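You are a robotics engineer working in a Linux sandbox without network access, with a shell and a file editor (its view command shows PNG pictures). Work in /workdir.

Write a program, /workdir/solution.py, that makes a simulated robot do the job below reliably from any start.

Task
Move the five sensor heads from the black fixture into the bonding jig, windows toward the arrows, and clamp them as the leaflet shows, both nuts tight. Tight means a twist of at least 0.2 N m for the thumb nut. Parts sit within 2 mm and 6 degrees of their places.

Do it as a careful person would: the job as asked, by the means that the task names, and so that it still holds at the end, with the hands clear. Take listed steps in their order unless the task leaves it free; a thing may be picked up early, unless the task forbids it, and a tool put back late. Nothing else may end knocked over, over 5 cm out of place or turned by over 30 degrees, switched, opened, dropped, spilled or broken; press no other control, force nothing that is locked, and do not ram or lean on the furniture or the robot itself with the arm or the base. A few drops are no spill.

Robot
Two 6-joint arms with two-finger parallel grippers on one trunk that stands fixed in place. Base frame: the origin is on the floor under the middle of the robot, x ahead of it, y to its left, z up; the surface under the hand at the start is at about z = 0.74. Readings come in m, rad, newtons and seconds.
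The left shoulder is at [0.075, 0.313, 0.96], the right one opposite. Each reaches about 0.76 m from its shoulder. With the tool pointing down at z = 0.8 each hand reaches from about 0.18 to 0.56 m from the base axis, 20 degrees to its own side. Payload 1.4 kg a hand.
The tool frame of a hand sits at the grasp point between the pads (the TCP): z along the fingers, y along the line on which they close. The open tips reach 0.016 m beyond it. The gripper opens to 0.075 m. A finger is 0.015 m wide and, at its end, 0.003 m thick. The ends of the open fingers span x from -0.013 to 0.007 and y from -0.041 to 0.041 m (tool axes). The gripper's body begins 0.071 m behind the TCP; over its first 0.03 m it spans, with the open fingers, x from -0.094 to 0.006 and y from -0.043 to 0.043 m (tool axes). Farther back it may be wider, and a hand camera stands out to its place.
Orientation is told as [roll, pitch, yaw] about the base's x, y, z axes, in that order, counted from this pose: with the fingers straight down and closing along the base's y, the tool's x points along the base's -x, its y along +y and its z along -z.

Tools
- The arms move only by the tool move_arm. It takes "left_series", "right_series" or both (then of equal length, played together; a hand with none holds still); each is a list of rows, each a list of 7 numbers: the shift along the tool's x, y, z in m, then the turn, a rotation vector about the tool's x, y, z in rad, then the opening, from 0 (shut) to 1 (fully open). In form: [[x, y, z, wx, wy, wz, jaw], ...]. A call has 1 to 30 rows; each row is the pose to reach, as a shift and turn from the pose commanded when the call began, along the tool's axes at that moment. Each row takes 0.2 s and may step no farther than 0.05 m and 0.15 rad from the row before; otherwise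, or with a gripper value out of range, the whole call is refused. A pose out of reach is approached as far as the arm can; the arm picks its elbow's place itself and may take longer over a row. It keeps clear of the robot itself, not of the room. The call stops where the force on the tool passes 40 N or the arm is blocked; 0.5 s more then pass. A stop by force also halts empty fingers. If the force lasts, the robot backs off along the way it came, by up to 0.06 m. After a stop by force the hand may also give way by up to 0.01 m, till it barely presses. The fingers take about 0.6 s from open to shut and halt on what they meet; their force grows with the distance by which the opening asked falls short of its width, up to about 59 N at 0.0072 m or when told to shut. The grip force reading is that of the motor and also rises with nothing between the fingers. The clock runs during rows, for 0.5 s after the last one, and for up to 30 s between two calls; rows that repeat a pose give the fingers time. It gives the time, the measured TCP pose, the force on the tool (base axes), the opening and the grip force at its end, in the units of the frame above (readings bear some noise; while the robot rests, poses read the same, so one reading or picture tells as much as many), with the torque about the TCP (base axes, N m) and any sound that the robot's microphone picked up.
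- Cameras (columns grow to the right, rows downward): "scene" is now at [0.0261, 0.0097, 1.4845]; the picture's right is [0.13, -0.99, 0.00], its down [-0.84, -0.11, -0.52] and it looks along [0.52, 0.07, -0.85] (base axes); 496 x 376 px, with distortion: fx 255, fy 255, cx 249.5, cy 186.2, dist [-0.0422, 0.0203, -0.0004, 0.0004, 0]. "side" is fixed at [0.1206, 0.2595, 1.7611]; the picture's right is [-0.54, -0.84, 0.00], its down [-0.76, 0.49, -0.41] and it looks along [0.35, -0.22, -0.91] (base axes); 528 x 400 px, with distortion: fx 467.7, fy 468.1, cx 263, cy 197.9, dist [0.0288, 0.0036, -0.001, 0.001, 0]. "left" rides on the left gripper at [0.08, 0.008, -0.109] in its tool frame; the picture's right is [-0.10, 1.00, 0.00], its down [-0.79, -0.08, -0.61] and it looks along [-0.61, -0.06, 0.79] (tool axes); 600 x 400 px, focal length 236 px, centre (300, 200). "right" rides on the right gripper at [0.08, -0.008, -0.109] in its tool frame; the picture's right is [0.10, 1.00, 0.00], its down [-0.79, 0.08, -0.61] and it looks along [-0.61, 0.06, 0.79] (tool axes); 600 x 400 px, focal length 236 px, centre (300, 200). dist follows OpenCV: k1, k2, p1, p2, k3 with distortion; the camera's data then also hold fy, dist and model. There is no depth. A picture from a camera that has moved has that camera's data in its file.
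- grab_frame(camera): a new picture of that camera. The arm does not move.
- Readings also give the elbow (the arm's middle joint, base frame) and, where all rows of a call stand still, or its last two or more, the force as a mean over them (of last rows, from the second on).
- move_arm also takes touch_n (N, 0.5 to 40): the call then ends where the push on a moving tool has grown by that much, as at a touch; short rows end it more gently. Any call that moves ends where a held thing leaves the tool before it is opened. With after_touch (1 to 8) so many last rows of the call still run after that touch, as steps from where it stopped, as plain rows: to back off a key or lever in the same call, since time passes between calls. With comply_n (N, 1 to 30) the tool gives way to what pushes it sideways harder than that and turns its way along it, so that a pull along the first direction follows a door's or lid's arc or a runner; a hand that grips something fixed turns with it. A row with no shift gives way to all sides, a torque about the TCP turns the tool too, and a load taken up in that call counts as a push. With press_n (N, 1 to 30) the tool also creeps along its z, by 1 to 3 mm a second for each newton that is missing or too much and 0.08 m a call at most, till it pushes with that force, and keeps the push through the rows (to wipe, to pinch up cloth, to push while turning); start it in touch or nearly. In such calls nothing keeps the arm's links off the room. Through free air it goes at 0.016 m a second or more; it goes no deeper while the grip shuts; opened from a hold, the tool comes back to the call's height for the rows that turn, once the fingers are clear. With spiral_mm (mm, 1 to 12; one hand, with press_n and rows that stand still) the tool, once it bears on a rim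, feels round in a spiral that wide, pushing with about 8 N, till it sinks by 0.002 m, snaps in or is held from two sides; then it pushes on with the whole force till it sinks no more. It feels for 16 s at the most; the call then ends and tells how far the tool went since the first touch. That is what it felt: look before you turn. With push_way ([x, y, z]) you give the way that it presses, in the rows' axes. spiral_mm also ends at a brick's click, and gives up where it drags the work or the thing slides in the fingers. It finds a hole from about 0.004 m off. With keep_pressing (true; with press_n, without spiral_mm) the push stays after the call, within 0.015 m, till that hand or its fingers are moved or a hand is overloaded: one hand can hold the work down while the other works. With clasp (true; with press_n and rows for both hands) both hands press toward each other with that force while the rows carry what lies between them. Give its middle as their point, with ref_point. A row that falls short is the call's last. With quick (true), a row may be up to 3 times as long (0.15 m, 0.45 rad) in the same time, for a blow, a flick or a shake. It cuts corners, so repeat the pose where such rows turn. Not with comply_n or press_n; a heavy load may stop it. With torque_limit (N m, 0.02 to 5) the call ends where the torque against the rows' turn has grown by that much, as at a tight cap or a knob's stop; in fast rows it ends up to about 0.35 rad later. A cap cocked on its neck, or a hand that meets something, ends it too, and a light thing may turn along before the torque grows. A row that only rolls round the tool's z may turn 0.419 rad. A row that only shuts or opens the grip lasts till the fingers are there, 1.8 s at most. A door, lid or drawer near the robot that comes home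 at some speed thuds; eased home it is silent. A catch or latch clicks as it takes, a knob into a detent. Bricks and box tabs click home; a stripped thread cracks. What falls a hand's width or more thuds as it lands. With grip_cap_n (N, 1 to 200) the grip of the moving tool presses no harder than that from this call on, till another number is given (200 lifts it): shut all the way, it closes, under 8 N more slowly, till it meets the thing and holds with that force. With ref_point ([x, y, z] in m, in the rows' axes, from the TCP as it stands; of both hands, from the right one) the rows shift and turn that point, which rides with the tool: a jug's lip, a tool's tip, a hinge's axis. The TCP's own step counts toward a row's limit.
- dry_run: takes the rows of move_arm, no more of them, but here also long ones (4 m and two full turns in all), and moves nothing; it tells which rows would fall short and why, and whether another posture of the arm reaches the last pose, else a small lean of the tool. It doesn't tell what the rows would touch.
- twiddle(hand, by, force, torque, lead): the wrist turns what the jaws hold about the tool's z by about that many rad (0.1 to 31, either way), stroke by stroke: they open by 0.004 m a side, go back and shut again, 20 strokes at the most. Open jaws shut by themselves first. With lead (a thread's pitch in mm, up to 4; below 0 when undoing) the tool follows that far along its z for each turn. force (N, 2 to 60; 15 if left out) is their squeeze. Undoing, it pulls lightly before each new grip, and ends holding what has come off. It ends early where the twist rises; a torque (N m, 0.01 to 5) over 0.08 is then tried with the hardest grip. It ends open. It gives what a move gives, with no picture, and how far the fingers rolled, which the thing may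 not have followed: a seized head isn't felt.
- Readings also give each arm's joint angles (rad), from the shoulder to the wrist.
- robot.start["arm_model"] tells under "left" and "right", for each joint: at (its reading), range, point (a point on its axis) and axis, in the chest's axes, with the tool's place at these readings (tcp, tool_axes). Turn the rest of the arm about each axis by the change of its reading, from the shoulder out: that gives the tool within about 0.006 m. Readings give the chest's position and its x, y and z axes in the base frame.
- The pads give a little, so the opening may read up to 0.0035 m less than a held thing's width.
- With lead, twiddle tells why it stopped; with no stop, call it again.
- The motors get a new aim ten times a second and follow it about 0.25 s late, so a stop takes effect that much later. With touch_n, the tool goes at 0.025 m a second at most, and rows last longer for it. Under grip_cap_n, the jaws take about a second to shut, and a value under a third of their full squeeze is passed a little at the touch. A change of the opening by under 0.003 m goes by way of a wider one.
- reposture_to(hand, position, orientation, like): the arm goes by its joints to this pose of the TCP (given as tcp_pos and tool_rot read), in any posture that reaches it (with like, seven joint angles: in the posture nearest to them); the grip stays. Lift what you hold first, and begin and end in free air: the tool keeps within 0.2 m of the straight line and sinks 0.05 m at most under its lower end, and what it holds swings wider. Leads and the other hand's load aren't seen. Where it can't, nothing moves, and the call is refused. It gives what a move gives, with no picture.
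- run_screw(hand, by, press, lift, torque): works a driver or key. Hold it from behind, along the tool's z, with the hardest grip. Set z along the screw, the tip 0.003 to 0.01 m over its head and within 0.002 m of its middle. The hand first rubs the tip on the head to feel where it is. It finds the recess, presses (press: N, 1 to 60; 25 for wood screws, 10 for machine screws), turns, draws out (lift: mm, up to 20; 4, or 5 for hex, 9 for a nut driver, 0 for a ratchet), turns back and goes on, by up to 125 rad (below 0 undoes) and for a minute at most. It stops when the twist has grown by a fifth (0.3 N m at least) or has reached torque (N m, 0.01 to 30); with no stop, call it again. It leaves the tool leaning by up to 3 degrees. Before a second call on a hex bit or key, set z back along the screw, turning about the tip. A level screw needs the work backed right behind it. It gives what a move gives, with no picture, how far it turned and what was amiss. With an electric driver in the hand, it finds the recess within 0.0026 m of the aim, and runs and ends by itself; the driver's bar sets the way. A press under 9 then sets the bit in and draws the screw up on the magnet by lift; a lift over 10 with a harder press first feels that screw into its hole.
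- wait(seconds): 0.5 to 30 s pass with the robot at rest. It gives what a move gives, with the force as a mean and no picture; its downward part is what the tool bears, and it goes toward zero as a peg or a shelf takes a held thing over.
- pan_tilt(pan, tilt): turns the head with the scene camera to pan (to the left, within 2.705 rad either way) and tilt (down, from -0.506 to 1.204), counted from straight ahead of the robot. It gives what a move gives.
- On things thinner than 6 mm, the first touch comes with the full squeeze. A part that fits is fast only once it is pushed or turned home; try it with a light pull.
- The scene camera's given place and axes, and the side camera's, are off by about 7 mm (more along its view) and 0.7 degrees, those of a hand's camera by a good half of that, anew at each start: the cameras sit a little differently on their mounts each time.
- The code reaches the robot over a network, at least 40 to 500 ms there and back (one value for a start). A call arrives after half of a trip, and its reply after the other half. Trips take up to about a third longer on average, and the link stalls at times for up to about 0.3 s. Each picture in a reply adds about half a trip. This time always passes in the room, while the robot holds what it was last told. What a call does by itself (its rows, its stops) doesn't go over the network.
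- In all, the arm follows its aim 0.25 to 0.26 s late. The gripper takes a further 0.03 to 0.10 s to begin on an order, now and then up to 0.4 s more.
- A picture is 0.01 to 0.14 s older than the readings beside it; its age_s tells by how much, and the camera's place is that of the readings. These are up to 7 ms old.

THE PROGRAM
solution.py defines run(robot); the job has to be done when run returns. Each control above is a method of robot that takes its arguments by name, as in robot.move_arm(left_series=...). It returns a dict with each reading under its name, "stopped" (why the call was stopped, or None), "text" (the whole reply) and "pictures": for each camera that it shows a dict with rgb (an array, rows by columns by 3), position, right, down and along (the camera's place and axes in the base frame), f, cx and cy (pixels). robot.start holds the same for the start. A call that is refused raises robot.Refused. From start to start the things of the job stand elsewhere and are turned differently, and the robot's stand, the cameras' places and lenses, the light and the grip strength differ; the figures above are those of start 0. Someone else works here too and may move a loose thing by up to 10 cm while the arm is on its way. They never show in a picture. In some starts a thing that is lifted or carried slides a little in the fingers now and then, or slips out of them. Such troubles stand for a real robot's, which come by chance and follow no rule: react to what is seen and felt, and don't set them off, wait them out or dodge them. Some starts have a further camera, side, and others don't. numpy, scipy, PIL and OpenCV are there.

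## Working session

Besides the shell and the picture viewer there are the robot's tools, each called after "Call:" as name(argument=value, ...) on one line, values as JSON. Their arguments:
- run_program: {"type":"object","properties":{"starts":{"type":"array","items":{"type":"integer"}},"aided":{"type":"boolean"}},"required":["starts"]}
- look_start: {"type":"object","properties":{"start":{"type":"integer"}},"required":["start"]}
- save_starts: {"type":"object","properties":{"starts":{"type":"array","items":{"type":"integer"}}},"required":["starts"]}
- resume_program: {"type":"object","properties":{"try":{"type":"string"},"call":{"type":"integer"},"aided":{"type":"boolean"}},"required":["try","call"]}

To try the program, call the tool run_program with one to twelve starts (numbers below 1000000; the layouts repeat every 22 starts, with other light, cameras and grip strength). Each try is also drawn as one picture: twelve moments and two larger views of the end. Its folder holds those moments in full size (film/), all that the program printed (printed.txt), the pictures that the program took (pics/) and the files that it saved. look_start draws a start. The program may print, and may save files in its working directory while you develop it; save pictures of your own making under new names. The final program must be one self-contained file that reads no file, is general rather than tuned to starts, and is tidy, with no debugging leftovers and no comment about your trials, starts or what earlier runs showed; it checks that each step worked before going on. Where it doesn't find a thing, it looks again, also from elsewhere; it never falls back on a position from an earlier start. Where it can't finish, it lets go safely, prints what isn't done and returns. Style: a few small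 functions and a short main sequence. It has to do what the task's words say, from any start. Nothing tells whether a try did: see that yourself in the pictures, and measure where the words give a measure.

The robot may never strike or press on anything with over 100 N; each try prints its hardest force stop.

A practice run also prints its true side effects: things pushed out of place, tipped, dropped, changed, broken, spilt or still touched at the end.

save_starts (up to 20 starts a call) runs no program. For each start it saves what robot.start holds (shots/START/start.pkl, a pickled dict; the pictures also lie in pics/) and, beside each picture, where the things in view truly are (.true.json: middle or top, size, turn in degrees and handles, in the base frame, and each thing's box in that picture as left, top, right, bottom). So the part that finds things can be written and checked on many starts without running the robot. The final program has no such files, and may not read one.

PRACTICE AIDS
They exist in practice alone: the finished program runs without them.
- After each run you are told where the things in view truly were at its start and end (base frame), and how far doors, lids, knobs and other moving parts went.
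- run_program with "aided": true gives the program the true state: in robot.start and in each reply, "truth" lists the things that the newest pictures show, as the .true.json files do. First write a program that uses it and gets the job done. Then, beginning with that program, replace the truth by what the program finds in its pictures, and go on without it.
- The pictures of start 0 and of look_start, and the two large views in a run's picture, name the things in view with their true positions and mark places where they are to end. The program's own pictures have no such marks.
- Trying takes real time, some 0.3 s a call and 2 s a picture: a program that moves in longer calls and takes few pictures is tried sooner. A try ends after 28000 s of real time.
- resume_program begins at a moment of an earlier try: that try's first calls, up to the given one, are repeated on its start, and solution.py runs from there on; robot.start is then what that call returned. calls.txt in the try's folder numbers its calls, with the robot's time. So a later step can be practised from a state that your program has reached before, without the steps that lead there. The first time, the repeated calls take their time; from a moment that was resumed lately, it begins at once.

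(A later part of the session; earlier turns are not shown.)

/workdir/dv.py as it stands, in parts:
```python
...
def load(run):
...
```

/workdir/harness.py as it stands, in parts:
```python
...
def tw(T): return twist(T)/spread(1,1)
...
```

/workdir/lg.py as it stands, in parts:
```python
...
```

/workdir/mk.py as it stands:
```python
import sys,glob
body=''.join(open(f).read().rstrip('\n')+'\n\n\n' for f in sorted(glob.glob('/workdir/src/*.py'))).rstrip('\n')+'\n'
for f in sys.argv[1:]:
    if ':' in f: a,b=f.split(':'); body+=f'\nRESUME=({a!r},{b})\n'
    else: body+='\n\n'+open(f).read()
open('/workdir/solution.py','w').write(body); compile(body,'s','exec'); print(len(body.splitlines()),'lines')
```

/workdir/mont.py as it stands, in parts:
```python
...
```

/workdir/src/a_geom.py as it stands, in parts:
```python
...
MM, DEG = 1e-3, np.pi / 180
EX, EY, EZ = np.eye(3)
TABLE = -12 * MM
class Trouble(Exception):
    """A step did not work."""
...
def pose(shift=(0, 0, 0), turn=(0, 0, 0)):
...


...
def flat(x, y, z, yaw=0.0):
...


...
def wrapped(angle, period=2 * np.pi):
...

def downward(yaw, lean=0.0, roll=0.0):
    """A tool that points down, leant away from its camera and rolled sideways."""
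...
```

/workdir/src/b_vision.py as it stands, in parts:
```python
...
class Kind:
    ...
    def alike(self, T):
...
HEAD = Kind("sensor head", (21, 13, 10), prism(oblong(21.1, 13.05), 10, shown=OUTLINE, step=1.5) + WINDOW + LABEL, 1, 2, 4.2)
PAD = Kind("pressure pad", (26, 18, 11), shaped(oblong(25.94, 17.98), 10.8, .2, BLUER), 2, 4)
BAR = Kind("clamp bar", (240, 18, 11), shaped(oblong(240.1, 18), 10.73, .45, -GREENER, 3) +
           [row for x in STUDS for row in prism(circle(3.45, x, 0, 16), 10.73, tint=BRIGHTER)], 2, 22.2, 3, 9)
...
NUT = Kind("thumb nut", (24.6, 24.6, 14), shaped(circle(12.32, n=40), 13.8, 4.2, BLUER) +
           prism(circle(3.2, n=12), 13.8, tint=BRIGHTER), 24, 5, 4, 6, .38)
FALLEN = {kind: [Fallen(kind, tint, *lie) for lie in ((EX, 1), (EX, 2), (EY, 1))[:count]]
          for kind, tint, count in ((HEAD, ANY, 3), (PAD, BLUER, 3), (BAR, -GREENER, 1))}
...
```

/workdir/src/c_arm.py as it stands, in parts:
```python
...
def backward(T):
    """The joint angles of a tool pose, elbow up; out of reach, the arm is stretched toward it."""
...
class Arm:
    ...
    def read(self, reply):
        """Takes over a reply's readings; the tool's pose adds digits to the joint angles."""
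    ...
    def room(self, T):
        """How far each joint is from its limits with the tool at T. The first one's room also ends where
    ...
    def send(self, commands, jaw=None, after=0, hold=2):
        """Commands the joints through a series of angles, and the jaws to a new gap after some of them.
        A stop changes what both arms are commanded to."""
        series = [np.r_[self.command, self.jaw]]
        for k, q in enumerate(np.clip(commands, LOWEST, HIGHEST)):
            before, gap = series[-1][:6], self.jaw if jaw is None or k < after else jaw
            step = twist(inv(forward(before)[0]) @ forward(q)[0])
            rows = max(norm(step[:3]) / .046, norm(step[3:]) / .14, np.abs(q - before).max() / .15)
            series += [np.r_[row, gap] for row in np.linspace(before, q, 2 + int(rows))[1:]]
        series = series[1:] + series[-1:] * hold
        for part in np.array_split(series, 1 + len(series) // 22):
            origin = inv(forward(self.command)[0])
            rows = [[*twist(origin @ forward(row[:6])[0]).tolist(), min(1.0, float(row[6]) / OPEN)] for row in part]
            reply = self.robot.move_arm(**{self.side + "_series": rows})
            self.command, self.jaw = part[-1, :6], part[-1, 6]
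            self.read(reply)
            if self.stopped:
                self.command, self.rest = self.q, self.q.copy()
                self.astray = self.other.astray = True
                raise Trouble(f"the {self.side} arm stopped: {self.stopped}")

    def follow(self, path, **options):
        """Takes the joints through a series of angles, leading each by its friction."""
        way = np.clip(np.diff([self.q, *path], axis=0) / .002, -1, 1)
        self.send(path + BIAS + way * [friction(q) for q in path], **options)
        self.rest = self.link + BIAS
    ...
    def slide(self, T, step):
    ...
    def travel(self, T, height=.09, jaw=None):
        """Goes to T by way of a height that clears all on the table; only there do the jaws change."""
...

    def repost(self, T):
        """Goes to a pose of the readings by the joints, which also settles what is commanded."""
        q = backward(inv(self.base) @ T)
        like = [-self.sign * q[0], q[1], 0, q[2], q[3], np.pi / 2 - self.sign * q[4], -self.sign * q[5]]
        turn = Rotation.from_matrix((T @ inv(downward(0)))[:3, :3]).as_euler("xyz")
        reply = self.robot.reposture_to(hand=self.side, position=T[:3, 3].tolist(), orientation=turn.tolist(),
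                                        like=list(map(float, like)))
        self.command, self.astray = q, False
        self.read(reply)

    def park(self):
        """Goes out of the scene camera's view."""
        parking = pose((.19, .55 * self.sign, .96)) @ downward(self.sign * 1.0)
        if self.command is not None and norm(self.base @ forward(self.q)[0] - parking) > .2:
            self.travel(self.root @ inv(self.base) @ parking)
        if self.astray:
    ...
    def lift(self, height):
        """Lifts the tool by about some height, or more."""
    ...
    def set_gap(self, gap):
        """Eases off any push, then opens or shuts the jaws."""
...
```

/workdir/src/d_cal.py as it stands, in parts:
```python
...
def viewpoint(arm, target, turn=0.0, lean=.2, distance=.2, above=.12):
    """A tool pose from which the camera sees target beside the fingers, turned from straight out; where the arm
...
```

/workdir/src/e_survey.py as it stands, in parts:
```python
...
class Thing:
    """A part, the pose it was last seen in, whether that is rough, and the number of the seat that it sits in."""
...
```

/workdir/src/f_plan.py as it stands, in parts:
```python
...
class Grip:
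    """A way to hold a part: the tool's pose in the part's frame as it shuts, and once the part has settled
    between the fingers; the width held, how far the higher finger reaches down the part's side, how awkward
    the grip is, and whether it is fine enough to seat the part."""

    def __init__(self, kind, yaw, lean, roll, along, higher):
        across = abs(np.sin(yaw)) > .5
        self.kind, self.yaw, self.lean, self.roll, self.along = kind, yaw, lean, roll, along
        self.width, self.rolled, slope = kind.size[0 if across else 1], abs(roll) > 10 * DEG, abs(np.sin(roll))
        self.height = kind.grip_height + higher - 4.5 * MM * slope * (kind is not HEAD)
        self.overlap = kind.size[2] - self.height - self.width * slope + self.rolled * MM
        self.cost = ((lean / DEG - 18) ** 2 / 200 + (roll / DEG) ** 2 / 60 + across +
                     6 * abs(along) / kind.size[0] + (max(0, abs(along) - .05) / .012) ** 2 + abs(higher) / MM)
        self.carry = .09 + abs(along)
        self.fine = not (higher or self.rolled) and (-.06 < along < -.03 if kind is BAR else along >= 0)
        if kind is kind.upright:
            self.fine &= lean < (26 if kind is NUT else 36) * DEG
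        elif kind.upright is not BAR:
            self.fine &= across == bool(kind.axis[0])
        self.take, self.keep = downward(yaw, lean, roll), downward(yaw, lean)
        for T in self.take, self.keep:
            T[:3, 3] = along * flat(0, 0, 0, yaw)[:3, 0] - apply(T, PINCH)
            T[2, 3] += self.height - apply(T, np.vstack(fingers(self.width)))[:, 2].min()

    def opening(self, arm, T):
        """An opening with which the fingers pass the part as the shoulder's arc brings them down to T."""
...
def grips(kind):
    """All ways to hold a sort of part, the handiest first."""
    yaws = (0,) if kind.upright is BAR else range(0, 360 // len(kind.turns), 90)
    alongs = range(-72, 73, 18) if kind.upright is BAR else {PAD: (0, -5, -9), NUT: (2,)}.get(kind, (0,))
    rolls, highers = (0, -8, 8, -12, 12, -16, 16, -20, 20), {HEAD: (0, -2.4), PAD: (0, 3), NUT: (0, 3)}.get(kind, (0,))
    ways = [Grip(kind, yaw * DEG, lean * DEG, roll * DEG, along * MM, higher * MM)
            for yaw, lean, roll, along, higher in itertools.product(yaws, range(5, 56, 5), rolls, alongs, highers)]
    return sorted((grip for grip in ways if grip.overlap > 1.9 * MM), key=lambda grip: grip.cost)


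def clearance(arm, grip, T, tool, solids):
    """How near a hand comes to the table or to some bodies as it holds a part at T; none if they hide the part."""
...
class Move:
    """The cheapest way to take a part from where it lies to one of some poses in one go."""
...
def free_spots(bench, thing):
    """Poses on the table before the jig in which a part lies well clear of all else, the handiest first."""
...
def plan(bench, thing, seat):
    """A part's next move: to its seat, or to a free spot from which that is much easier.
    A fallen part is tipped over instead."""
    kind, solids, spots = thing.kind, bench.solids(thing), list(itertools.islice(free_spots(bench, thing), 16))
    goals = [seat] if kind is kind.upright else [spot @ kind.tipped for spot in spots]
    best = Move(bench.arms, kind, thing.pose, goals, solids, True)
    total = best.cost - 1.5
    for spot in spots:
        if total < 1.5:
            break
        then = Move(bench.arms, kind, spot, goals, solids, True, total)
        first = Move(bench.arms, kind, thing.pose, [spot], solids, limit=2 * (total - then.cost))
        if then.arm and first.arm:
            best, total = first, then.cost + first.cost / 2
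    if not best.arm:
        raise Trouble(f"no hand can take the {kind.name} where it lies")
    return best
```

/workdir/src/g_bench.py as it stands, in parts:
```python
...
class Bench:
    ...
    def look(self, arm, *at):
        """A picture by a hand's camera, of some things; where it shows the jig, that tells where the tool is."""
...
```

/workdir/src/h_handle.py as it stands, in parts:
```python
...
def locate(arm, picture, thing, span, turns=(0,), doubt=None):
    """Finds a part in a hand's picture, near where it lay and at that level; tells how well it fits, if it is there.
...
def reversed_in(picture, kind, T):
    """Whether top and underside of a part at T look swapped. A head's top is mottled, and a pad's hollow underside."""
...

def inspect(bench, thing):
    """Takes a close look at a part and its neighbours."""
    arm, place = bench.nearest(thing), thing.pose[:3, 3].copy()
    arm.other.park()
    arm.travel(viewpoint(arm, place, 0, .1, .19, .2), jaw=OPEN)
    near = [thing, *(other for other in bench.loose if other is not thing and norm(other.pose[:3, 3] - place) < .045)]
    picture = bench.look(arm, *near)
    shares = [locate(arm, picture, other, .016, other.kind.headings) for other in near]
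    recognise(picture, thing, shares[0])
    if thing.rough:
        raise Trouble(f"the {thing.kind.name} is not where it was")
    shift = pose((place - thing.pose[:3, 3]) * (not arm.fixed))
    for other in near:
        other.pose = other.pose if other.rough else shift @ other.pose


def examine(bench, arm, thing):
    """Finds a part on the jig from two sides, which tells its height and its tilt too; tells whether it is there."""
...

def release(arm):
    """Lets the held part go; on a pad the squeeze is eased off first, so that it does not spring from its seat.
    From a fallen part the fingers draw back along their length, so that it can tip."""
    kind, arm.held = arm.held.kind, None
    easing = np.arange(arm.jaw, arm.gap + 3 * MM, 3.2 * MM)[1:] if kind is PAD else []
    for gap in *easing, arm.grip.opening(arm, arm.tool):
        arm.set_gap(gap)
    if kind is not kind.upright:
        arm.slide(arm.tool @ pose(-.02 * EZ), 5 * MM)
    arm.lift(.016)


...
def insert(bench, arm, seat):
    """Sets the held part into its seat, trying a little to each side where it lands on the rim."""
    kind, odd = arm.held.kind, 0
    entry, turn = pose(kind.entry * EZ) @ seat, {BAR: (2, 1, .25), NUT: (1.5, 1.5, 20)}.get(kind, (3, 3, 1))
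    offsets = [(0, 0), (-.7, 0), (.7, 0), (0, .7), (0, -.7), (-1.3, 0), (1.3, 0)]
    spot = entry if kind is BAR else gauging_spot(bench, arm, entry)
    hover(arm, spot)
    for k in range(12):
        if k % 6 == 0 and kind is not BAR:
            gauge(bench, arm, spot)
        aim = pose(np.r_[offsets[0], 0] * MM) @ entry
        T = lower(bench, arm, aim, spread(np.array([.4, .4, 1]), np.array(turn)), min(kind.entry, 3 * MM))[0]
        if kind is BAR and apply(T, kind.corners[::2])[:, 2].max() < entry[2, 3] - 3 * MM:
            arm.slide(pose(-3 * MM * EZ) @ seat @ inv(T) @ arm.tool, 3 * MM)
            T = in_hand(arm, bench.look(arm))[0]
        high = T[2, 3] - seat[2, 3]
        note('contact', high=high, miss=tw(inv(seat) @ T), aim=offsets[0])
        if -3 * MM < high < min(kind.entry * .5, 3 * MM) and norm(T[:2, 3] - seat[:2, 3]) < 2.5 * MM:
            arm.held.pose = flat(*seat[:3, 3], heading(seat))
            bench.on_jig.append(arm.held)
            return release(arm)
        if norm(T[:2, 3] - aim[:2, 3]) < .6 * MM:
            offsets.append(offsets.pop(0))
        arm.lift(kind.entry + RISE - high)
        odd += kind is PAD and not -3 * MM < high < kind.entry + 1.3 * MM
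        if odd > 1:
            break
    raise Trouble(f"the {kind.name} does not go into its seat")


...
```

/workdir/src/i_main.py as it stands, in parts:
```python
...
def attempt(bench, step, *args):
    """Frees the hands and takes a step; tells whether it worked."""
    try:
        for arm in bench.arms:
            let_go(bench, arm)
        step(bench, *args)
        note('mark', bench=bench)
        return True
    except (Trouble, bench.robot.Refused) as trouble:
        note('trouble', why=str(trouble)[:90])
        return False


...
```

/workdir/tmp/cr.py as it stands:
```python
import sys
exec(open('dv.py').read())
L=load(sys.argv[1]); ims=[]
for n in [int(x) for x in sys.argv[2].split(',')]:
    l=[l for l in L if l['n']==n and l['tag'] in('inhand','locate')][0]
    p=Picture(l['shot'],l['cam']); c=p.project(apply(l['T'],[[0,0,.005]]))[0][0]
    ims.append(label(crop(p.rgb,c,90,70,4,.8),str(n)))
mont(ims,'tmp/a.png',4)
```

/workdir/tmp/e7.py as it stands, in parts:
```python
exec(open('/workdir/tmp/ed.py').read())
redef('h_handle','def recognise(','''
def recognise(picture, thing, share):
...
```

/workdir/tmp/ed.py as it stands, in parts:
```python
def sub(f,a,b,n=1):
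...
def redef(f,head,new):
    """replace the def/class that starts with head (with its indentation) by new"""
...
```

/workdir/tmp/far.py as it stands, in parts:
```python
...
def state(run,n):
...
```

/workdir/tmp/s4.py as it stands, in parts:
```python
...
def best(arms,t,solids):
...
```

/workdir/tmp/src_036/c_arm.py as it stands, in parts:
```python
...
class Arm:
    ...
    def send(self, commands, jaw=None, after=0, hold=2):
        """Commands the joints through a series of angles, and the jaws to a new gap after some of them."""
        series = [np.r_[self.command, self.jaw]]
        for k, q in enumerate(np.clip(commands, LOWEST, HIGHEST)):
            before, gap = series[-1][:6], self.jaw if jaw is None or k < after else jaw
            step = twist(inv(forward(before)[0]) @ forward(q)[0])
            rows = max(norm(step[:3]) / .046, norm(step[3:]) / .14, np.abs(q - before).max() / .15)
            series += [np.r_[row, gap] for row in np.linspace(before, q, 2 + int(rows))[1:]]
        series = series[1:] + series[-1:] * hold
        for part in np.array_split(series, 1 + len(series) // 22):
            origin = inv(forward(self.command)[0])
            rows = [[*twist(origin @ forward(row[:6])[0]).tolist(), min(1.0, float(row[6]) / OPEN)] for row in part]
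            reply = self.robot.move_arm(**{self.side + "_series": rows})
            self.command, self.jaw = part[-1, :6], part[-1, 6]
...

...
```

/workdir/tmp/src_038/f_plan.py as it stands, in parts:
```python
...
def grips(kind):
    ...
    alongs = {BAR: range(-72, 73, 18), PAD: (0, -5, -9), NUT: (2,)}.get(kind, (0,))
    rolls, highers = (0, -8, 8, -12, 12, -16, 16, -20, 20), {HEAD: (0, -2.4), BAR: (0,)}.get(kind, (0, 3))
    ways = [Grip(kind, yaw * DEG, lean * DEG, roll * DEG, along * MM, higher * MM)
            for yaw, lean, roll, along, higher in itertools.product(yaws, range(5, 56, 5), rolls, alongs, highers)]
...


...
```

```bash
cd /workdir && cp -r src tmp/src_042 && python3 - <<'E'
exec(open('/workdir/tmp/ed.py').read())
redef('c_arm','    def repost(','''
    def repost(self, T):
        """Goes to a pose of the readings by the joints, which also settles what is commanded."""
        q = self.command = backward(inv(self.base) @ T)
        like = [-self.sign * q[0], q[1], 0, q[2], q[3], np.pi / 2 - self.sign * q[4], -self.sign * q[5]]
        turn = Rotation.from_matrix((T @ inv(downward(0)))[:3, :3]).as_euler("xyz")
        for _ in range(3):
            self.read(self.robot.reposture_to(hand=self.side, position=T[:3, 3].tolist(), orientation=turn.tolist(),
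                                              like=list(map(float, like))))
            self.astray = bool(self.stopped)
            if not self.astray:
                return
            self.other.astray = True
        self.halt()
''')
sub('c_arm','''            if self.stopped:
                self.command, self.rest = self.q, self.q.copy()
                self.astray = self.other.astray = True
                raise Trouble(f"the {self.side} arm stopped: {self.stopped}")
''','''            if self.stopped:
                self.halt()

    def halt(self):
        """Gives up a step after a stop, which changes what both arms are commanded to."""
        self.command, self.rest = self.q, self.q.copy()
        self.astray = self.other.astray = True
        raise Trouble(f"the {self.side} arm stopped: {self.stopped}")
''')
sub('c_arm','''to a new gap after some of them.
        A stop changes what both arms are commanded to."""''','''to a new gap after some of them."""''')
sub('i_main','''    """Frees the hands and takes a step; tells whether it worked."""
    try:
        for arm in bench.arms:
''','''    """Frees the hands, twice since a stop of one unsettles the other, and takes a step; tells whether it worked."""
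    try:
        for arm in bench.arms * 2:
''')
# easing only in a seat
redef('h_handle','def release(','''
def release(arm, gently=False):
    """Lets the held part go; gently, the squeeze is eased off first, so that the part does not spring away.
    From a fallen part the fingers draw back along their length, so that it can tip."""
    kind, arm.held = arm.held.kind, None
    easing = np.arange(arm.jaw, arm.gap + 3 * MM, 3.2 * MM)[1:] if gently else []
    for gap in *easing, arm.grip.opening(arm, arm.tool):
        arm.set_gap(gap)
    if kind is not kind.upright:
        arm.slide(arm.tool @ pose(-.02 * EZ), 5 * MM)
    arm.lift(.016)
''')
sub('h_handle','''            return release(arm)''','''            return release(arm, gently=kind is PAD)''')
# second look
sub('h_handle','''def inspect(bench, thing):''','''def face(bench, arm, thing):
    """Looks at the top or underside of a part that lies on its side or end, to tell which of them that is."""
    (x, y, _), (u, v, _) = (thing.pose - arm.root)[:3, 3], thing.pose[:3, :3] @ thing.kind.top
    turn = wrapped(np.arctan2(v, u) - np.arctan2(y, x), np.pi)
    arm.travel(viewpoint(arm, thing.pose[:3, 3], np.clip(turn, -.8, .8), .4, .15, .2))
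    picture, seen = bench.look(arm, thing), Thing(thing.kind, thing.pose)
    if locate(arm, picture, seen, .012) and reversed_in(picture, seen.kind, seen.pose):
        thing.pose = thing.pose @ pose(turn=np.pi * EZ)


def inspect(bench, thing):''')
sub('h_handle','''        other.pose = other.pose if other.rough else shift @ other.pose
''','''        other.pose = other.pose if other.rough else shift @ other.pose
    if thing.kind.upright is not BAR and not thing.kind.top[2]:
        face(bench, arm, thing)
''')
sub('f_plan','''    total = best.cost - 1.5
''','''    total = best.cost - 1.5 if kind is kind.upright or not best.arm else 0
''')
sub('f_plan','''        self.fine = not (higher or self.rolled) and (-.06 < along < -.03 if kind is BAR else along >= 0)
        if kind is kind.upright:
            self.fine &= lean < (26 if kind is NUT else 36) * DEG
        elif kind.upright is not BAR:
            self.fine &= across == bool(kind.axis[0])
''','''        if kind is kind.upright:
            self.fine = (not (higher or self.rolled) and lean < (26 if kind is NUT else 36) * DEG and
                         (-.06 < along < -.03 if kind is BAR else along >= 0))
        else:
            self.fine = kind.upright is BAR or across == bool(kind.axis[0])
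''')
sub('f_plan','''{HEAD: (0, -2.4), PAD: (0, 3), NUT: (0, 3)}.get(kind, (0,))''','''{HEAD: (0, -2.4), BAR: (0,)}.get(kind, (0, 3))''')
sub('f_plan','''the grip is, and whether it is fine enough to seat the part."""''','''the grip is, and whether it is fit to seat the part, or to tip a fallen one."""''')
E
python3 mk.py tmp/probe_right.py harness.py; python3 tt.py 037_start78 54 54 0 0 2>&1 | head -20
```

```text
1642 lines
54 
```

Call:
resume_program(try="037_start78", call=54, aided=true)

```text
start 78: the program ran to its end; ended at 348 s after 103 calls; force stops 0; side effects: none; picture: runs/043_start78/film.png
truly, at the start (base frame, m): sensor head middle [0.52, 0.413, 0.779], turned -90.0 degrees; pressure pad middle [0.361, 0.028, 0.745], turned 15.0 degrees; sensor head middle [0.52, 0.374, 0.779], turned -90.0 degrees; pressure pad middle [0.582, -0.062, 0.745], turned -137.0 degrees; sensor head middle [0.52, 0.335, 0.779], turned -90.0 degrees; pressure pad middle [0.574, -0.346, 0.749], turned -150.0 degrees; sensor head middle [0.52, 0.296, 0.779], turned -90.0 degrees; pressure pad middle [0.673, -0.153, 0.745], turned -138.0 degrees; sensor head middle [0.52, 0.257, 0.779], turned -90.0 degrees; pressure pad middle [0.365, -0.083, 0.745], turned 21.0 degrees; clamp bar middle [0.631, 0.017, 0.745], turned -87.0 degrees; thumb nut middle [0.304, -0.155, 0.747], turned 136.0 degrees; thumb nut middle [0.463, -0.437, 0.747], turned -81.0 degrees; kitting tray middle [0.526, -0.264, 0.744], turned -90.0 degrees
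truly, at the end (base frame, m): sensor head middle [0.52, 0.413, 0.779], turned -90.0 degrees; pressure pad middle [0.361, 0.028, 0.745], turned 15.0 degrees; sensor head middle [0.52, 0.374, 0.779], turned -90.0 degrees; pressure pad middle [0.34, -0.032, 0.745], turned -135.0 degrees; sensor head middle [0.52, 0.335, 0.779], turned -90.0 degrees; pressure pad middle [0.574, -0.346, 0.749], turned -150.0 degrees; sensor head middle [0.52, 0.296, 0.779], turned -90.0 degrees; pressure pad middle [0.4, -0.028, 0.745], turned -134.0 degrees; sensor head middle [0.52, 0.257, 0.779], turned -90.0 degrees; pressure pad middle [0.365, -0.083, 0.745], turned 21.0 degrees; clamp bar middle [0.562, 0.014, 0.749], turned -89.0 degrees; thumb nut middle [0.304, -0.155, 0.747], turned 136.0 degrees; thumb nut middle [0.463, -0.437, 0.747], turned -81.0 degrees; leaflet middle [0.799, 0.117, 0.873], turned -94.0 degrees; kitting tray middle [0.526, -0.264, 0.744], turned -90.0 degrees
83 odd [(' bar', [0.562, 0.014, 0.749], 90)]
T 103 no hand can take the clamp bar where it lies
```

```bash
cd /workdir && python3 lg.py 043_start78 0 200 lie,early,plan,trouble,skip; ls runs/043_start78; python3 tmp/cr.py 2>&1 | head -3; cat tmp/v.py
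```

```text
41 lie share=0.81 T=[ 61.9 -36.  -12.8  -0.   -0.   90.6] swap=False best=0.55 top=[ 0. -1.  0.]
41 early what=clamp bar at=[ 61.9 -36.  -12.    0.    0.   90.6] now=30.00 later=30.00
45 early what=pressure pad at=[  74.8 -393.2   -8.     0.     0.    29.3] now=0.06 later=0.06
47 early what=pressure pad at=[  88.8 -112.1  -12.     0.     0.    45.2] now=5.02 later=5.02
47 plan what=pressure pad at=[  88.8 -112.1  -12.     0.     0.    45.2] arm=right grip=y0 l35 r12 a0 to=[-160.  -80.  -12.    0.    0.   45.] cost=5.02
66 early what=pressure pad at=[ 172.7 -201.1  -12.    -0.    -0.  -137.8] now=4.39 later=4.39
66 plan what=pressure pad at=[ 172.7 -201.1  -12.    -0.    -0.  -137.8] arm=right grip=y0 l40 r-8 a0 to=[-100.  -80.  -12.    0.    0.   45.] cost=4.39
103 lie share=0.85 T=[ 62.  -35.9 -12.9  -0.   -0.   90.6] swap=False best=0.55 top=[ 0. -1.  0.]
103 trouble why=no hand can take the clamp bar where it lies
calls.txt
film
film.png
log.pkl
pics
printed.txt
solution.py
state_41.pkl
state_45.pkl
state_63.pkl
state_80.pkl
state_86.pkl
state_91.pkl
state_96.pkl
state_98.pkl
Traceback (most recent call last):
  File "/workdir/tmp/cr.py", line 3, in <module>
    L=load(sys.argv[1]); ims=[]
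import sys
exec(open('dv.py').read())
L=load(sys.argv[1]); ns=[int(x) for x in sys.argv[2].split(',')]; K={k.name:k for k in(HEAD,PAD,NUT,BAR)}; ims=[]
box=eval(sys.argv[3]) if len(sys.argv)>3 else None; sc=int(sys.argv[4]) if len(sys.argv)>4 else 2
for n in ns:
    ls=[l for l in L if l['n']==n and l['tag'] in('inhand','locate')]; lk=[l for l in L if l['n']==n and l['tag']=='look'][-1]
    p=Picture(lk['shot'],lk['cam'],[solid(apply(lk['tool'],p)) for p in(*fingers(lk['gap']),PALM)])
    im=overlay(p,[(JIG_EDGES,np.eye(4))]+[(K[l['kind']].edges,l['T']) for l in ls[-1:] if l['T'] is not None],sc,None,gamma=.8)
    if box: im=im[box[1]*sc:box[3]*sc,box[0]*sc:box[2]*sc].copy()
    ims.append(label(im,str(n)))
mont(ims,'tmp/a.png',max(1,1500//ims[0].shape[1]))
```

View /workdir/runs/043_start78/film.png

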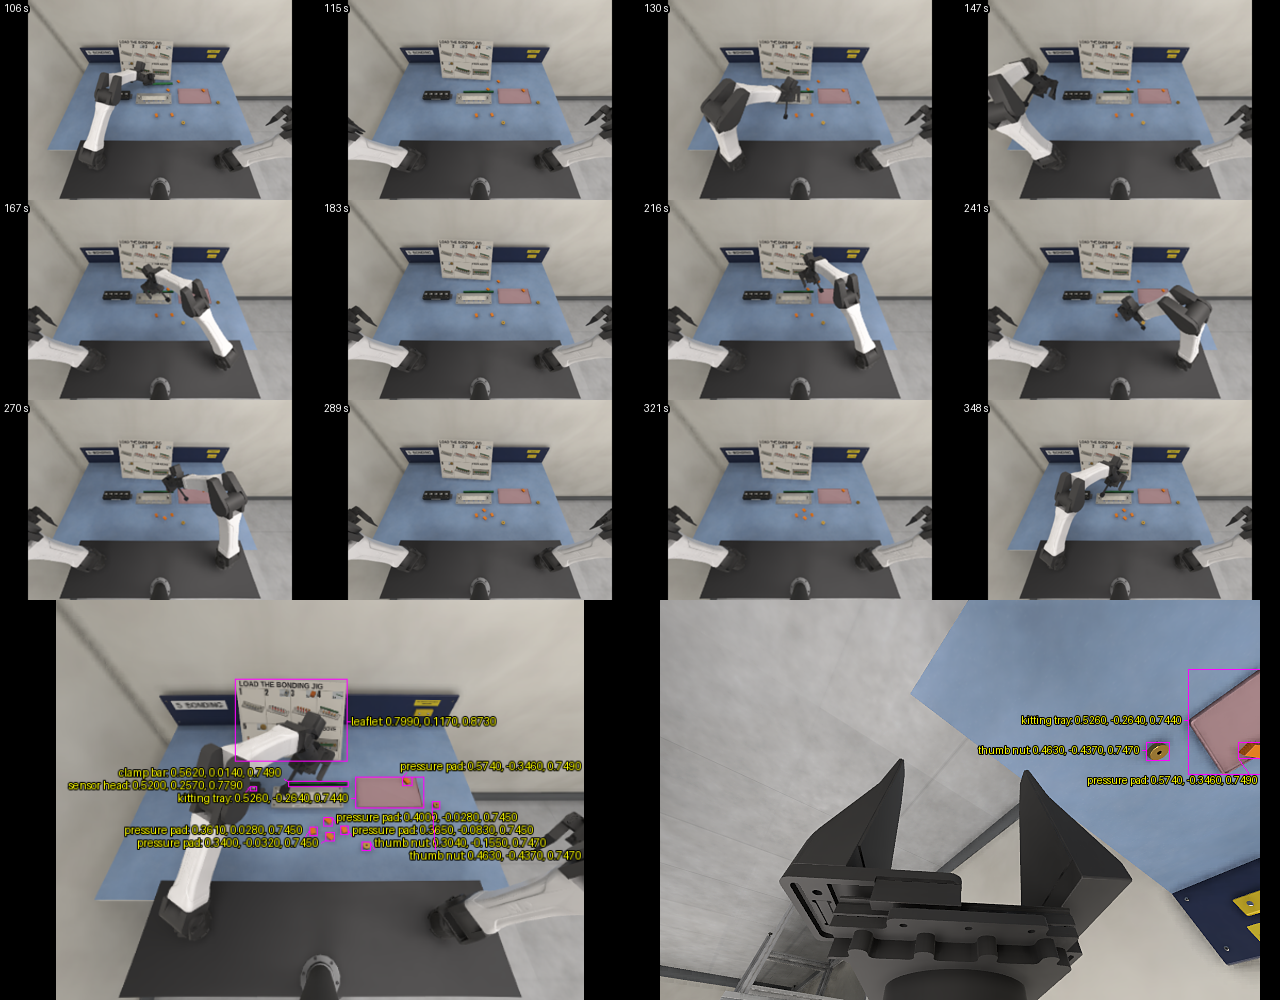

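```bash
cd /workdir && cat > tmp/b1.py <<'E'
exec(open('tmp/far.py').read())
b=state('043_start78',98); k=FALLEN[BAR][0]
th=Thing(k,flat(.062,-.036,TABLE,90.6*DEG),False); b.loose=[t for t in b.loose if t.kind is not BAR]
solids=b.solids(th); res=[]
print(len(grips(k)))
for g in grips(k):
    for arm in b.arms:
        for T in k.alike(th.pose):
            r=arm.room(T@g.take)
            if r.min()>.0: res.append((round(clearance(arm,g,T,g.take,solids)*1000,1),round(r.min(),2),r.argmin(),arm.side,round(g.lean/DEG),round(g.roll/DEG),round(g.along*1000),round(g.height*1000,1),round(g.cost,1)))
res.sort(reverse=True)
for r in res[:25]: print(*r)
print(len(res))
spots=list(itertools.islice(free_spots(b,th),16)); print([tw(s).round()[[0,1,5]] for s in spots])
E
python3 tmp/b1.py
```

```text
1782
5.6 0.04 2 left 45 -20 -72 10.5 18.5
5.6 0.04 2 left 40 -20 -72 10.5 17.2
5.6 0.04 2 left 35 -20 -72 10.5 16.3
5.6 0.04 2 left 30 -20 -72 10.5 15.5
5.6 0.03 3 left 25 -20 -72 10.5 15.1
5.6 0.01 3 left 20 -20 -72 10.5 14.8
5.5 0.04 3 right 5 20 -18 10.5 11.0
5.5 0.04 3 left 20 -20 -36 10.5 10.6
5.5 0.04 3 left 15 -20 18 10.5 10.2
5.5 0.04 2 right 50 20 0 10.5 14.8
5.5 0.04 2 right 50 20 -18 10.5 15.2
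5.5 0.04 2 right 50 20 -36 10.5 15.7
5.5 0.04 2 right 50 20 -54 10.5 16.2
5.5 0.04 2 right 50 20 -72 10.5 19.9
5.5 0.04 2 right 45 20 0 10.5 13.3
5.5 0.04 2 right 45 20 -18 10.5 13.8
5.5 0.04 2 right 45 20 -36 10.5 14.2
5.5 0.04 2 right 45 20 -54 10.5 14.8
5.5 0.04 2 right 45 20 -72 10.5 18.5
5.5 0.04 2 right 40 20 -18 10.5 12.5
5.5 0.04 2 right 40 20 -36 10.5 13.0
5.5 0.04 2 right 40 20 -54 10.5 13.5
5.5 0.04 2 right 40 20 -72 10.5 17.2
5.5 0.04 2 right 35 20 -18 10.5 11.6
5.5 0.04 2 right 35 20 -36 10.5 12.0
3680
[array([-190.,    0.,   70.]), array([-220.,  -40.,   70.]), array([-220.,  -40.,   90.]), array([-220.,  -80.,   70.]), array([-220.,    0.,   70.]), array([-220.,    0.,   90.]), array([-190.,   40.,   70.]), array([-220.,   40.,   70.]), array([-220.,   40.,   90.]), array([-160.,   80.,   70.]), array([-190.,   80.,   70.]), array([-190.,   80.,   90.]), array([-220.,   80.,   70.]), array([-220.,   80.,   90.]), array([-220.,   80.,  110.]), array([-130.,  120.,   70.])]
```

```bash
cd /workdir && cat >> tmp/b1.py <<'E'
print('---')
good=[r for r in res if r[1]>.07 and r[0]>.5]; print(len(good)); 
for r in sorted(good,key=lambda r:r[-1])[:10]: print(*r)
t=time.time(); m=Move(b.arms,k,th.pose,spots,solids); print('stage',m.cost,m.arm and (m.arm.side,m.grip.lean/DEG,m.grip.roll/DEG),time.time()-t)
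goals=[s@k.tipped for s in spots]
t=time.time(); m=Move(b.arms,k,spots[0],goals,solids,True); print('tip',m.cost,m.arm and (m.arm.side,m.grip.lean/DEG,m.grip.roll/DEG),time.time()-t)
g=grips(k)[0]
for arm in b.arms:
  for G in goals[:4]:
    for T in k.alike(G): print(arm.side,arm.room(T@g.keep), clearance(arm,g,T,g.keep,solids), tw(T))
E
python3 tmp/b1.py | sed -n '/---/,$p'
```

```text
---
0
stage 30.0 None 4.007660865783691
tip 2.890290840759249 ('left', 14.999999999999998, 0.0) 1.4591789245605469
left [ 0.04  1.4   0.38  1.01  0.61 -0.2 ] 0.01651763311189787 [-191.95    0.71   -7.7   -44.71  -31.3    65.  ]
left [0.16 1.29 0.22 0.33 1.32 0.85] 0.016517633111897877 [-191.95    0.71   -7.7    34.23  -48.89 -101.52]
left [-0.26  1.39  0.52  1.32  0.54 -0.44] 0.01651763311189787 [-221.95  -39.29   -7.7   -44.71  -31.3    65.  ]
left [-0.03  1.31  0.29  0.44  1.16  0.97] 0.016517633111897877 [-221.95  -39.29   -7.7    34.23  -48.89 -101.52]
left [-0.2   1.24  0.94  0.9   0.51 -1.12] 0.01651763311189787 [-222.07  -40.     -7.7   -40.14  -40.14   83.36]
left [-0.16  1.33  0.49  0.82  0.8   1.33] 0.016517633111897877 [-222.07  -40.     -7.7    40.14  -40.14  -83.36]
left [-0.27  1.33  0.71  1.5   0.52 -0.5 ] 0.01651763311189787 [-221.95  -79.29   -7.7   -44.71  -31.3    65.  ]
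left [-0.1   1.3   0.44  0.6   1.11  1.01] 0.016517633111897877 [-221.95  -79.29   -7.7    34.23  -48.89 -101.52]
right [-0.19  1.16  1.11  1.52  0.64  1.79] 0.01651763311189787 [-191.95    0.71   -7.7   -44.71  -31.3    65.  ]
right [-0.19  0.83  0.62  0.14  0.73 -0.57] 0.016517633111897877 [-191.95    0.71   -7.7    34.23  -48.89 -101.52]
right [-0.37  1.26  0.9   1.47  0.62  1.87] 0.01651763311189787 [-221.95  -39.29   -7.7   -44.71  -31.3    65.  ]
right [-0.24  0.97  0.94  0.27  0.75 -0.52] 0.016517633111897877 [-221.95  -39.29   -7.7    34.23  -48.89 -101.52]
right [-0.22  1.33  0.56  0.88  0.81  1.41] 0.01651763311189787 [-222.07  -40.     -7.7   -40.14  -40.14   83.36]
right [-0.25  1.19  1.04  0.82  0.6  -0.96] 0.016517633111897877 [-222.07  -40.     -7.7    40.14  -40.14  -83.36]
right [-0.37  1.33  0.71  1.32  0.63  1.83] 0.01651763311189787 [-221.95  -79.29   -7.7   -44.71  -31.3    65.  ]
right [-0.21  1.08  1.18  0.42  0.74 -0.55] 0.016517633111897877 [-221.95  -79.29   -7.7    34.23  -48.89 -101.52]
```

```bash
cd /workdir && cat >> tmp/b1.py <<'E'
print('+++')
good=[r for r in res if r[1]>.07]; print(len(good)); 
for r in good[:25]: print(*r)
E
python3 tmp/b1.py | sed -n '/+++/,$p'
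```

```text
+++
1115
0.5 0.18 2 left 45 12 72 11.1 14.2
0.4 0.35 2 right 25 -8 -72 11.4 9.5
0.4 0.29 2 left 50 12 72 11.1 15.7
0.3 0.48 2 left 45 20 72 10.5 18.5
0.3 0.44 2 right 30 -8 -72 11.4 9.9
0.3 0.25 2 right 20 -8 -72 11.4 9.2
0.3 0.1 2 left 35 16 72 10.8 13.9
0.2 0.72 2 right 45 -12 -72 11.1 14.2
0.2 0.71 4 right 50 -12 -72 11.1 15.7
0.2 0.5 2 right 35 -8 -72 11.4 10.7
0.2 0.45 2 right 35 -8 -54 11.4 7.0
0.2 0.4 2 left 40 20 72 10.5 17.2
0.2 0.37 2 right 30 -8 -54 11.4 6.2
0.2 0.37 2 left 50 12 54 11.1 12.0
0.2 0.28 2 right 25 -8 -54 11.4 5.8
0.2 0.28 2 left 45 12 54 11.1 10.5
0.2 0.17 2 left 40 12 54 11.1 9.3
0.2 0.15 2 right 20 -8 -54 11.4 5.5
0.2 0.11 2 right 15 -8 -72 11.4 9.3
0.1 0.72 0 right 35 -16 -54 10.8 10.2
0.1 0.69 2 right 40 -12 -72 11.1 13.0
0.1 0.68 2 right 35 -16 -36 10.8 9.6
0.1 0.64 2 right 35 -12 -72 11.1 12.0
0.1 0.62 2 right 35 -16 -18 10.8 9.2
0.1 0.56 2 right 40 -8 -72 11.4 11.6
```

```bash
cd /workdir && python3 - <<'E'
exec(open('/workdir/tmp/ed.py').read())
sub('f_plan','''    rolls, highers = (0, -8, 8, -12, 12, -16, 16, -20, 20), {HEAD: (0, -2.4), BAR: (0,)}.get(kind, (0, 3))
''','''    rolls = (0, -8, 8, -12, 12, -16, 16, -20, 20)
    highers = {HEAD: (0, -2.4), PAD: (0, 3), BAR: (0,), NUT: (0, 3)}.get(kind, (0, 4.5))
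''')
E
python3 tmp/b1.py | sed -n '/---/,/^tip/p'; python3 mk.py tmp/probe_right.py harness.py
```

```text
---
253
0.7 0.18 2 right 25 -8 -36 12.9 6.7
0.6 0.21 2 right 30 -8 -18 12.9 6.7
0.8 0.14 2 right 20 -8 -54 12.9 7.0
0.6 0.17 2 right 25 -12 0 12.6 7.1
0.7 0.3 2 right 30 -8 -36 12.9 7.2
0.9 0.27 2 right 25 -8 -54 12.9 7.3
0.7 0.14 2 right 20 -12 -18 12.6 7.4
0.6 0.32 2 right 35 -8 -18 12.9 7.5
0.7 0.31 2 right 30 -12 0 12.6 7.6
0.7 0.29 2 right 25 -12 -18 12.6 7.6
stage 9.557433503588273 ('right', 29.999999999999996, -8.0) 1.589353322982788
tip 2.890290840759249 ('left', 14.999999999999998, 0.0) 1.49241304397583
1643 lines
```

Call:
resume_program(try="043_start78", call=19, aided=true)

```text
start 78: the program ran to its end; ended at 276 s after 105 calls; force stops 0; side effects: none; picture: runs/044_start78/film.png
truly, at the start (base frame, m): sensor head middle [0.52, 0.413, 0.779], turned -90.0 degrees; pressure pad middle [0.361, 0.028, 0.745], turned 15.0 degrees; sensor head middle [0.52, 0.374, 0.779], turned -90.0 degrees; pressure pad middle [0.582, -0.062, 0.745], turned -137.0 degrees; sensor head middle [0.52, 0.335, 0.779], turned -90.0 degrees; pressure pad middle [0.574, -0.346, 0.749], turned -150.0 degrees; sensor head middle [0.52, 0.296, 0.779], turned -90.0 degrees; pressure pad middle [0.673, -0.153, 0.745], turned -138.0 degrees; sensor head middle [0.52, 0.257, 0.779], turned -90.0 degrees; pressure pad middle [0.365, -0.083, 0.745], turned 21.0 degrees; clamp bar middle [0.631, 0.017, 0.745], turned -87.0 degrees; thumb nut middle [0.304, -0.155, 0.747], turned 136.0 degrees; thumb nut middle [0.463, -0.437, 0.747], turned -81.0 degrees; kitting tray middle [0.526, -0.264, 0.744], turned -90.0 degrees
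truly, at the end (base frame, m): sensor head middle [0.52, 0.413, 0.779], turned -90.0 degrees; pressure pad middle [0.361, 0.028, 0.745], turned 15.0 degrees; sensor head middle [0.52, 0.374, 0.779], turned -90.0 degrees; pressure pad middle [0.582, -0.062, 0.745], turned -137.0 degrees; sensor head middle [0.52, 0.335, 0.779], turned -90.0 degrees; pressure pad middle [0.574, -0.346, 0.749], turned -150.0 degrees; sensor head middle [0.52, 0.296, 0.779], turned -90.0 degrees; pressure pad middle [0.342, -0.027, 0.745], turned -134.0 degrees; sensor head middle [0.52, 0.257, 0.779], turned -90.0 degrees; pressure pad middle [0.365, -0.083, 0.745], turned 21.0 degrees; clamp bar middle [0.287, 0.011, 0.745], turned -90.0 degrees; thumb nut middle [0.304, -0.155, 0.747], turned 136.0 degrees; thumb nut middle [0.463, -0.437, 0.747], turned -81.0 degrees; kitting tray middle [0.526, -0.264, 0.744], turned -90.0 degrees
85 odd []
```

Call:
resume_program(try="037_start78", call=54, aided=true)

```text
start 78: the program ran to its end; ended at 448 s after 144 calls; force stops 0; side effects: none; picture: runs/045_start78/film.png
truly, at the start (base frame, m): sensor head middle [0.52, 0.413, 0.779], turned -90.0 degrees; pressure pad middle [0.361, 0.028, 0.745], turned 15.0 degrees; sensor head middle [0.52, 0.374, 0.779], turned -90.0 degrees; pressure pad middle [0.582, -0.062, 0.745], turned -137.0 degrees; sensor head middle [0.52, 0.335, 0.779], turned -90.0 degrees; pressure pad middle [0.574, -0.346, 0.749], turned -150.0 degrees; sensor head middle [0.52, 0.296, 0.779], turned -90.0 degrees; pressure pad middle [0.673, -0.153, 0.745], turned -138.0 degrees; sensor head middle [0.52, 0.257, 0.779], turned -90.0 degrees; pressure pad middle [0.365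, -0.083, 0.745], turned 21.0 degrees; clamp bar middle [0.631, 0.017, 0.745], turned -87.0 degrees; thumb nut middle [0.304, -0.155, 0.747], turned 136.0 degrees; thumb nut middle [0.463, -0.437, 0.747], turned -81.0 degrees; kitting tray middle [0.526, -0.264, 0.744], turned -90.0 degrees
truly, at the end (base frame, m): 
83 odd [(' bar', [0.31, 0.047, 0.749], 90)]
103 clamp bar [ 0. -1.  0.] cost 0.4 tip 51 lean 15
124 odd [(' bar', [0.36, 0.122, 0.749], 152)]
```

Call:
resume_program(try="038_start96", call=73, aided=true)

```text
start 96: the program ran to its end; ended at 502 s after 140 calls; force stops 0; side effects: none; picture: runs/046_start96/film.png
truly, at the start (base frame, m): sensor head middle [0.57, 0.363, 0.779], turned -90.0 degrees; pressure pad middle [0.454, 0.044, 0.745], turned 177.0 degrees; sensor head middle [0.57, 0.324, 0.779], turned -90.0 degrees; pressure pad middle [0.45, -0.073, 0.745], turned 167.0 degrees; sensor head middle [0.57, 0.285, 0.779], turned -90.0 degrees; pressure pad middle [0.707, -0.119, 0.745], turned 0.0 degrees; sensor head middle [0.57, 0.246, 0.779], turned -90.0 degrees; pressure pad middle [0.374, -0.404, 0.745], turned 7.0 degrees; sensor head middle [0.57, 0.207, 0.779], turned -90.0 degrees; pressure pad middle [0.388, -0.151, 0.745], turned 178.0 degrees; clamp bar middle [0.632, 0.134, 0.745], turned -93.0 degrees; thumb nut middle [0.506, -0.301, 0.751], turned 40.0 degrees; thumb nut middle [0.711, -0.217, 0.747], turned -129.0 degrees; kitting tray middle [0.554, -0.278, 0.744], turned -93.0 degrees
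truly, at the end (base frame, m): sensor head middle [0.57, 0.363, 0.779], turned -90.0 degrees; pressure pad middle [0.454, 0.044, 0.745], turned 177.0 degrees; sensor head middle [0.57, 0.324, 0.779], turned -90.0 degrees; pressure pad middle [0.45, -0.073, 0.745], turned 167.0 degrees; sensor head middle [0.57, 0.285, 0.779], turned -90.0 degrees; pressure pad middle [0.405, 0.01, 0.745], turned -47.0 degrees; sensor head middle [0.57, 0.246, 0.779], turned -90.0 degrees; pressure pad middle [0.374, -0.404, 0.745], turned 7.0 degrees; sensor head middle [0.57, 0.207, 0.779], turned -90.0 degrees; pressure pad middle [0.388, -0.151, 0.745], turned 178.0 degrees; clamp bar middle [0.331, 0.002, 0.745], turned -71.0 degrees; thumb nut middle [0.506, -0.301, 0.751], turned 40.0 degrees; thumb nut middle [0.448, -0.159, 0.747], turned -123.0 degrees; kitting tray middle [0.554, -0.278, 0.744], turned -93.0 degrees
79 odd [(' pad', [0.391, 0.003, 0.749], 90)]
89 pressure pad [ 0. -1.  0.] cost 2.0 tip 51 lean 25
120 odd []
```

View /workdir/runs/045_start78/film.png

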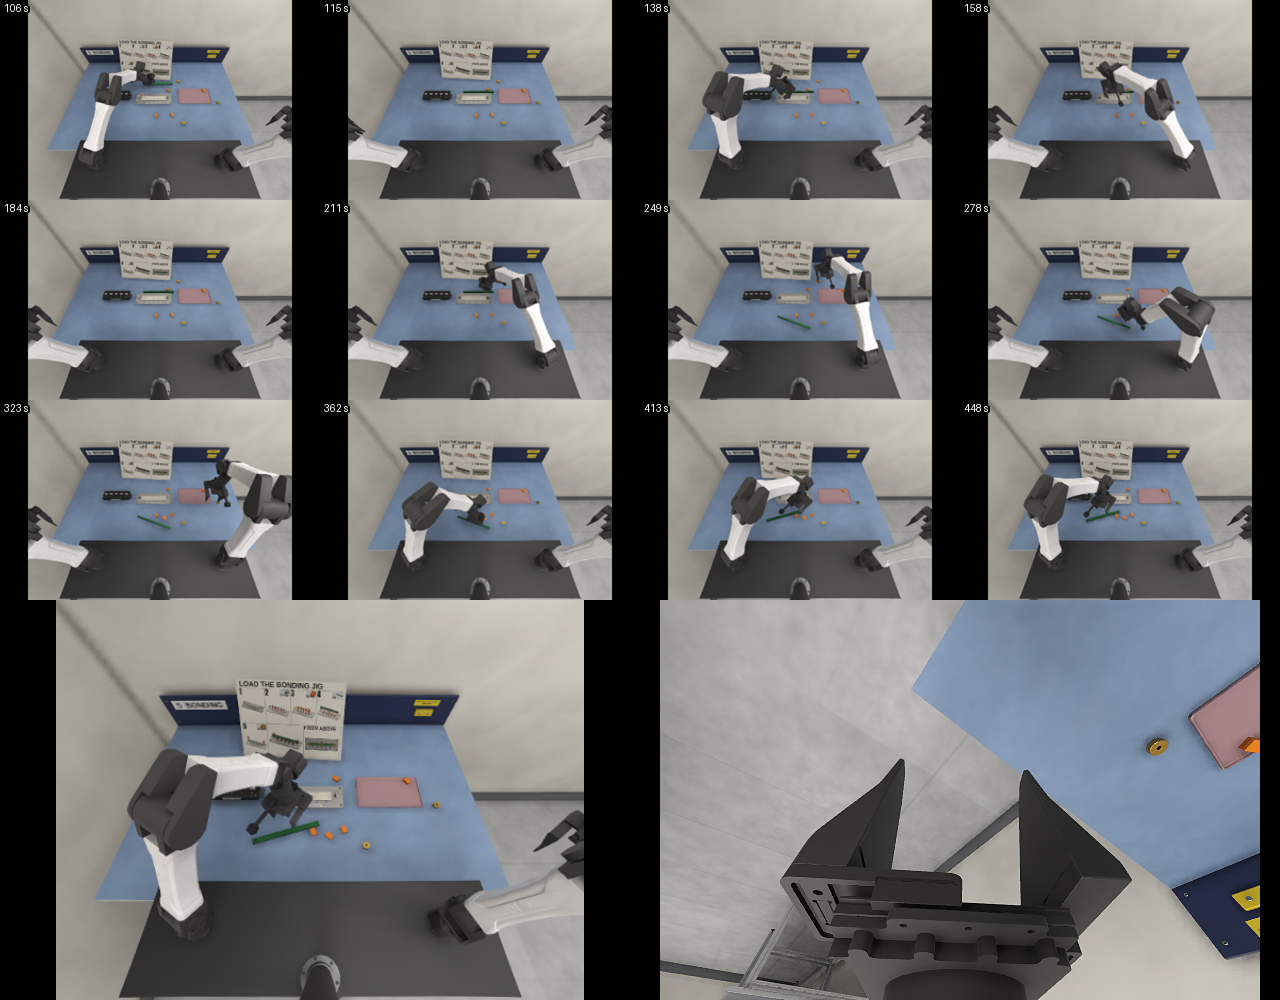

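```bash
cd /workdir && python3 lg.py 045_start78 95 200 lie,early,plan,trouble,skip,held,shut,depth; cat tt.py; python3 - <<'E'
exec(open('dv.py').read())
L=load('045_start78')
for l in L:
    if l['tag']=='call' and l['n']>100:
        t=[(t['centre'],t.get('tilt'),t.get('turn')) for t in (l['r'].get('truth') or []) if 'bar' in t['name']]
        print(l['n'],l['name'],list(l['args'])[:1],l['r'].get('time'),t, l['r'].get('stopped'))
E
```

```text
103 lie share=0.99 T=[-189.8   -3.4  -12.3   -0.    -0.    69.9] swap=False best=0.55 top=[ 0. -1.  0.]
103 plan what=clamp bar at=[-189.8   -3.4  -12.     0.     0.    69.9] arm=left grip=y0 l15 r0 a0 to=[-131.9   79.3   -7.7   44.7  -31.3  -65. ] cost=0.42
112 depth high=-3.96 miss=[-0.7  1.8 -3.9 -0.3 -1.2  0.3]
113 shut gap=10.60 force=34.90
113 held miss=[-0.8  1.  -3.8 -0.  -1.1  0.3] fixed=False
import pickle,sys,numpy as np
# true places near a point: RUN a b x y [radius]
L=pickle.load(open(f'/workdir/runs/{sys.argv[1]}/log.pkl','rb')); a,b=int(sys.argv[2]),int(sys.argv[3]); c=np.array([float(x) for x in sys.argv[4:6]])/1000; r=float(sys.argv[6])/1000 if len(sys.argv)>6 else .02; old=None
for l in L:
    if l['tag']=='call' and a<=l['n']<=b and l['r'].get('truth'):
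        s=' '.join('%s(%.0f,%.0f,%.0f t%s y%.0f)'%(t['name'].split()[-1],*np.array(t['centre'])*1000,t.get('tilt'),t['yaw']) for t in l['r']['truth'] if np.hypot(*(t['centre'][:2]-c))<r)
        if s!=old: print(l['n'],s)
        old=s
101 move_arm ['left_series'] 341.7 [([0.31, 0.047, 0.749], 90, None)] None
102 move_arm ['left_series'] 345.5 [([0.31, 0.047, 0.749], 90, None)] None
103 grab_frame ['camera'] None [([0.31, 0.047, 0.749], 90, None)] None
104 move_arm ['left_series'] 351.4 [([0.31, 0.047, 0.749], 90, None)] None
105 grab_frame ['camera'] None [([0.31, 0.047, 0.749], 90, None)] None
106 move_arm ['left_series'] 352.6 [([0.31, 0.047, 0.749], 90, None)] None
107 move_arm ['left_series'] 353.6 [([0.31, 0.047, 0.749], 90, None)] None
108 grab_frame ['camera'] None [([0.31, 0.047, 0.749], 90, None)] None
109 move_arm ['left_series'] 356.5 [([0.31, 0.047, 0.749], 90, None)] None
110 move_arm ['left_series'] 357.9 [([0.31, 0.047, 0.749], 90, None)] None
111 move_arm ['left_series'] 359.1 [([0.31, 0.047, 0.749], 90, None)] None
112 grab_frame ['camera'] None [([0.31, 0.047, 0.749], 90, None)] None
113 move_arm ['left_series'] 361.9 [([0.309, 0.047, 0.749], 90, None)] None
114 move_arm ['left_series'] 364.1 [([0.313, 0.043, 0.759], 91, None)] None
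115 move_arm ['left_series'] 365.5 [([0.315, 0.041, 0.762], 92, None)] None
116 move_arm ['left_series'] 368.9 [([0.343, 0.09, 0.825], 121, None)] None
117 move_arm ['left_series'] 372.3 [([0.366, 0.117, 0.761], 141, None)] None
118 move_arm ['left_series'] 374.5 [([0.362, 0.123, 0.751], 140, None)] None
119 move_arm ['left_series'] 376.9 [([0.36, 0.122, 0.749], 152, None)] None
120 move_arm ['left_series'] 378.5 [] None
121 move_arm ['left_series'] 381.1 [] None
122 move_arm ['left_series'] 385.0 [] None
123 move_arm ['left_series'] 388.6 [] None
124 grab_frame ['camera'] None [] None
125 move_arm ['right_series'] 392.9 [] None
126 move_arm ['right_series'] 396.7 [] None
127 grab_frame ['camera'] None [] None
128 move_arm ['right_series'] 401.5 [] None
129 move_arm ['right_series'] 405.3 [] None
130 move_arm ['left_series'] 409.1 [] None
131 move_arm ['left_series'] 412.9 [] None
132 grab_frame ['camera'] None [] None
133 move_arm ['left_series'] 417.5 [] None
134 move_arm ['left_series'] 421.1 [] None
135 move_arm ['right_series'] 424.9 [] None
136 move_arm ['right_series'] 428.5 [] None
137 grab_frame ['camera'] None [] None
138 move_arm ['right_series'] 432.7 [] None
139 grab_frame ['camera'] None [] None
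140 move_arm ['right_series'] 437.0 [] None
141 move_arm ['right_series'] 440.2 [] None
142 move_arm ['left_series'] 443.9 [] None
143 move_arm ['left_series'] 447.5 [] None
144 grab_frame ['camera'] None [] None
```

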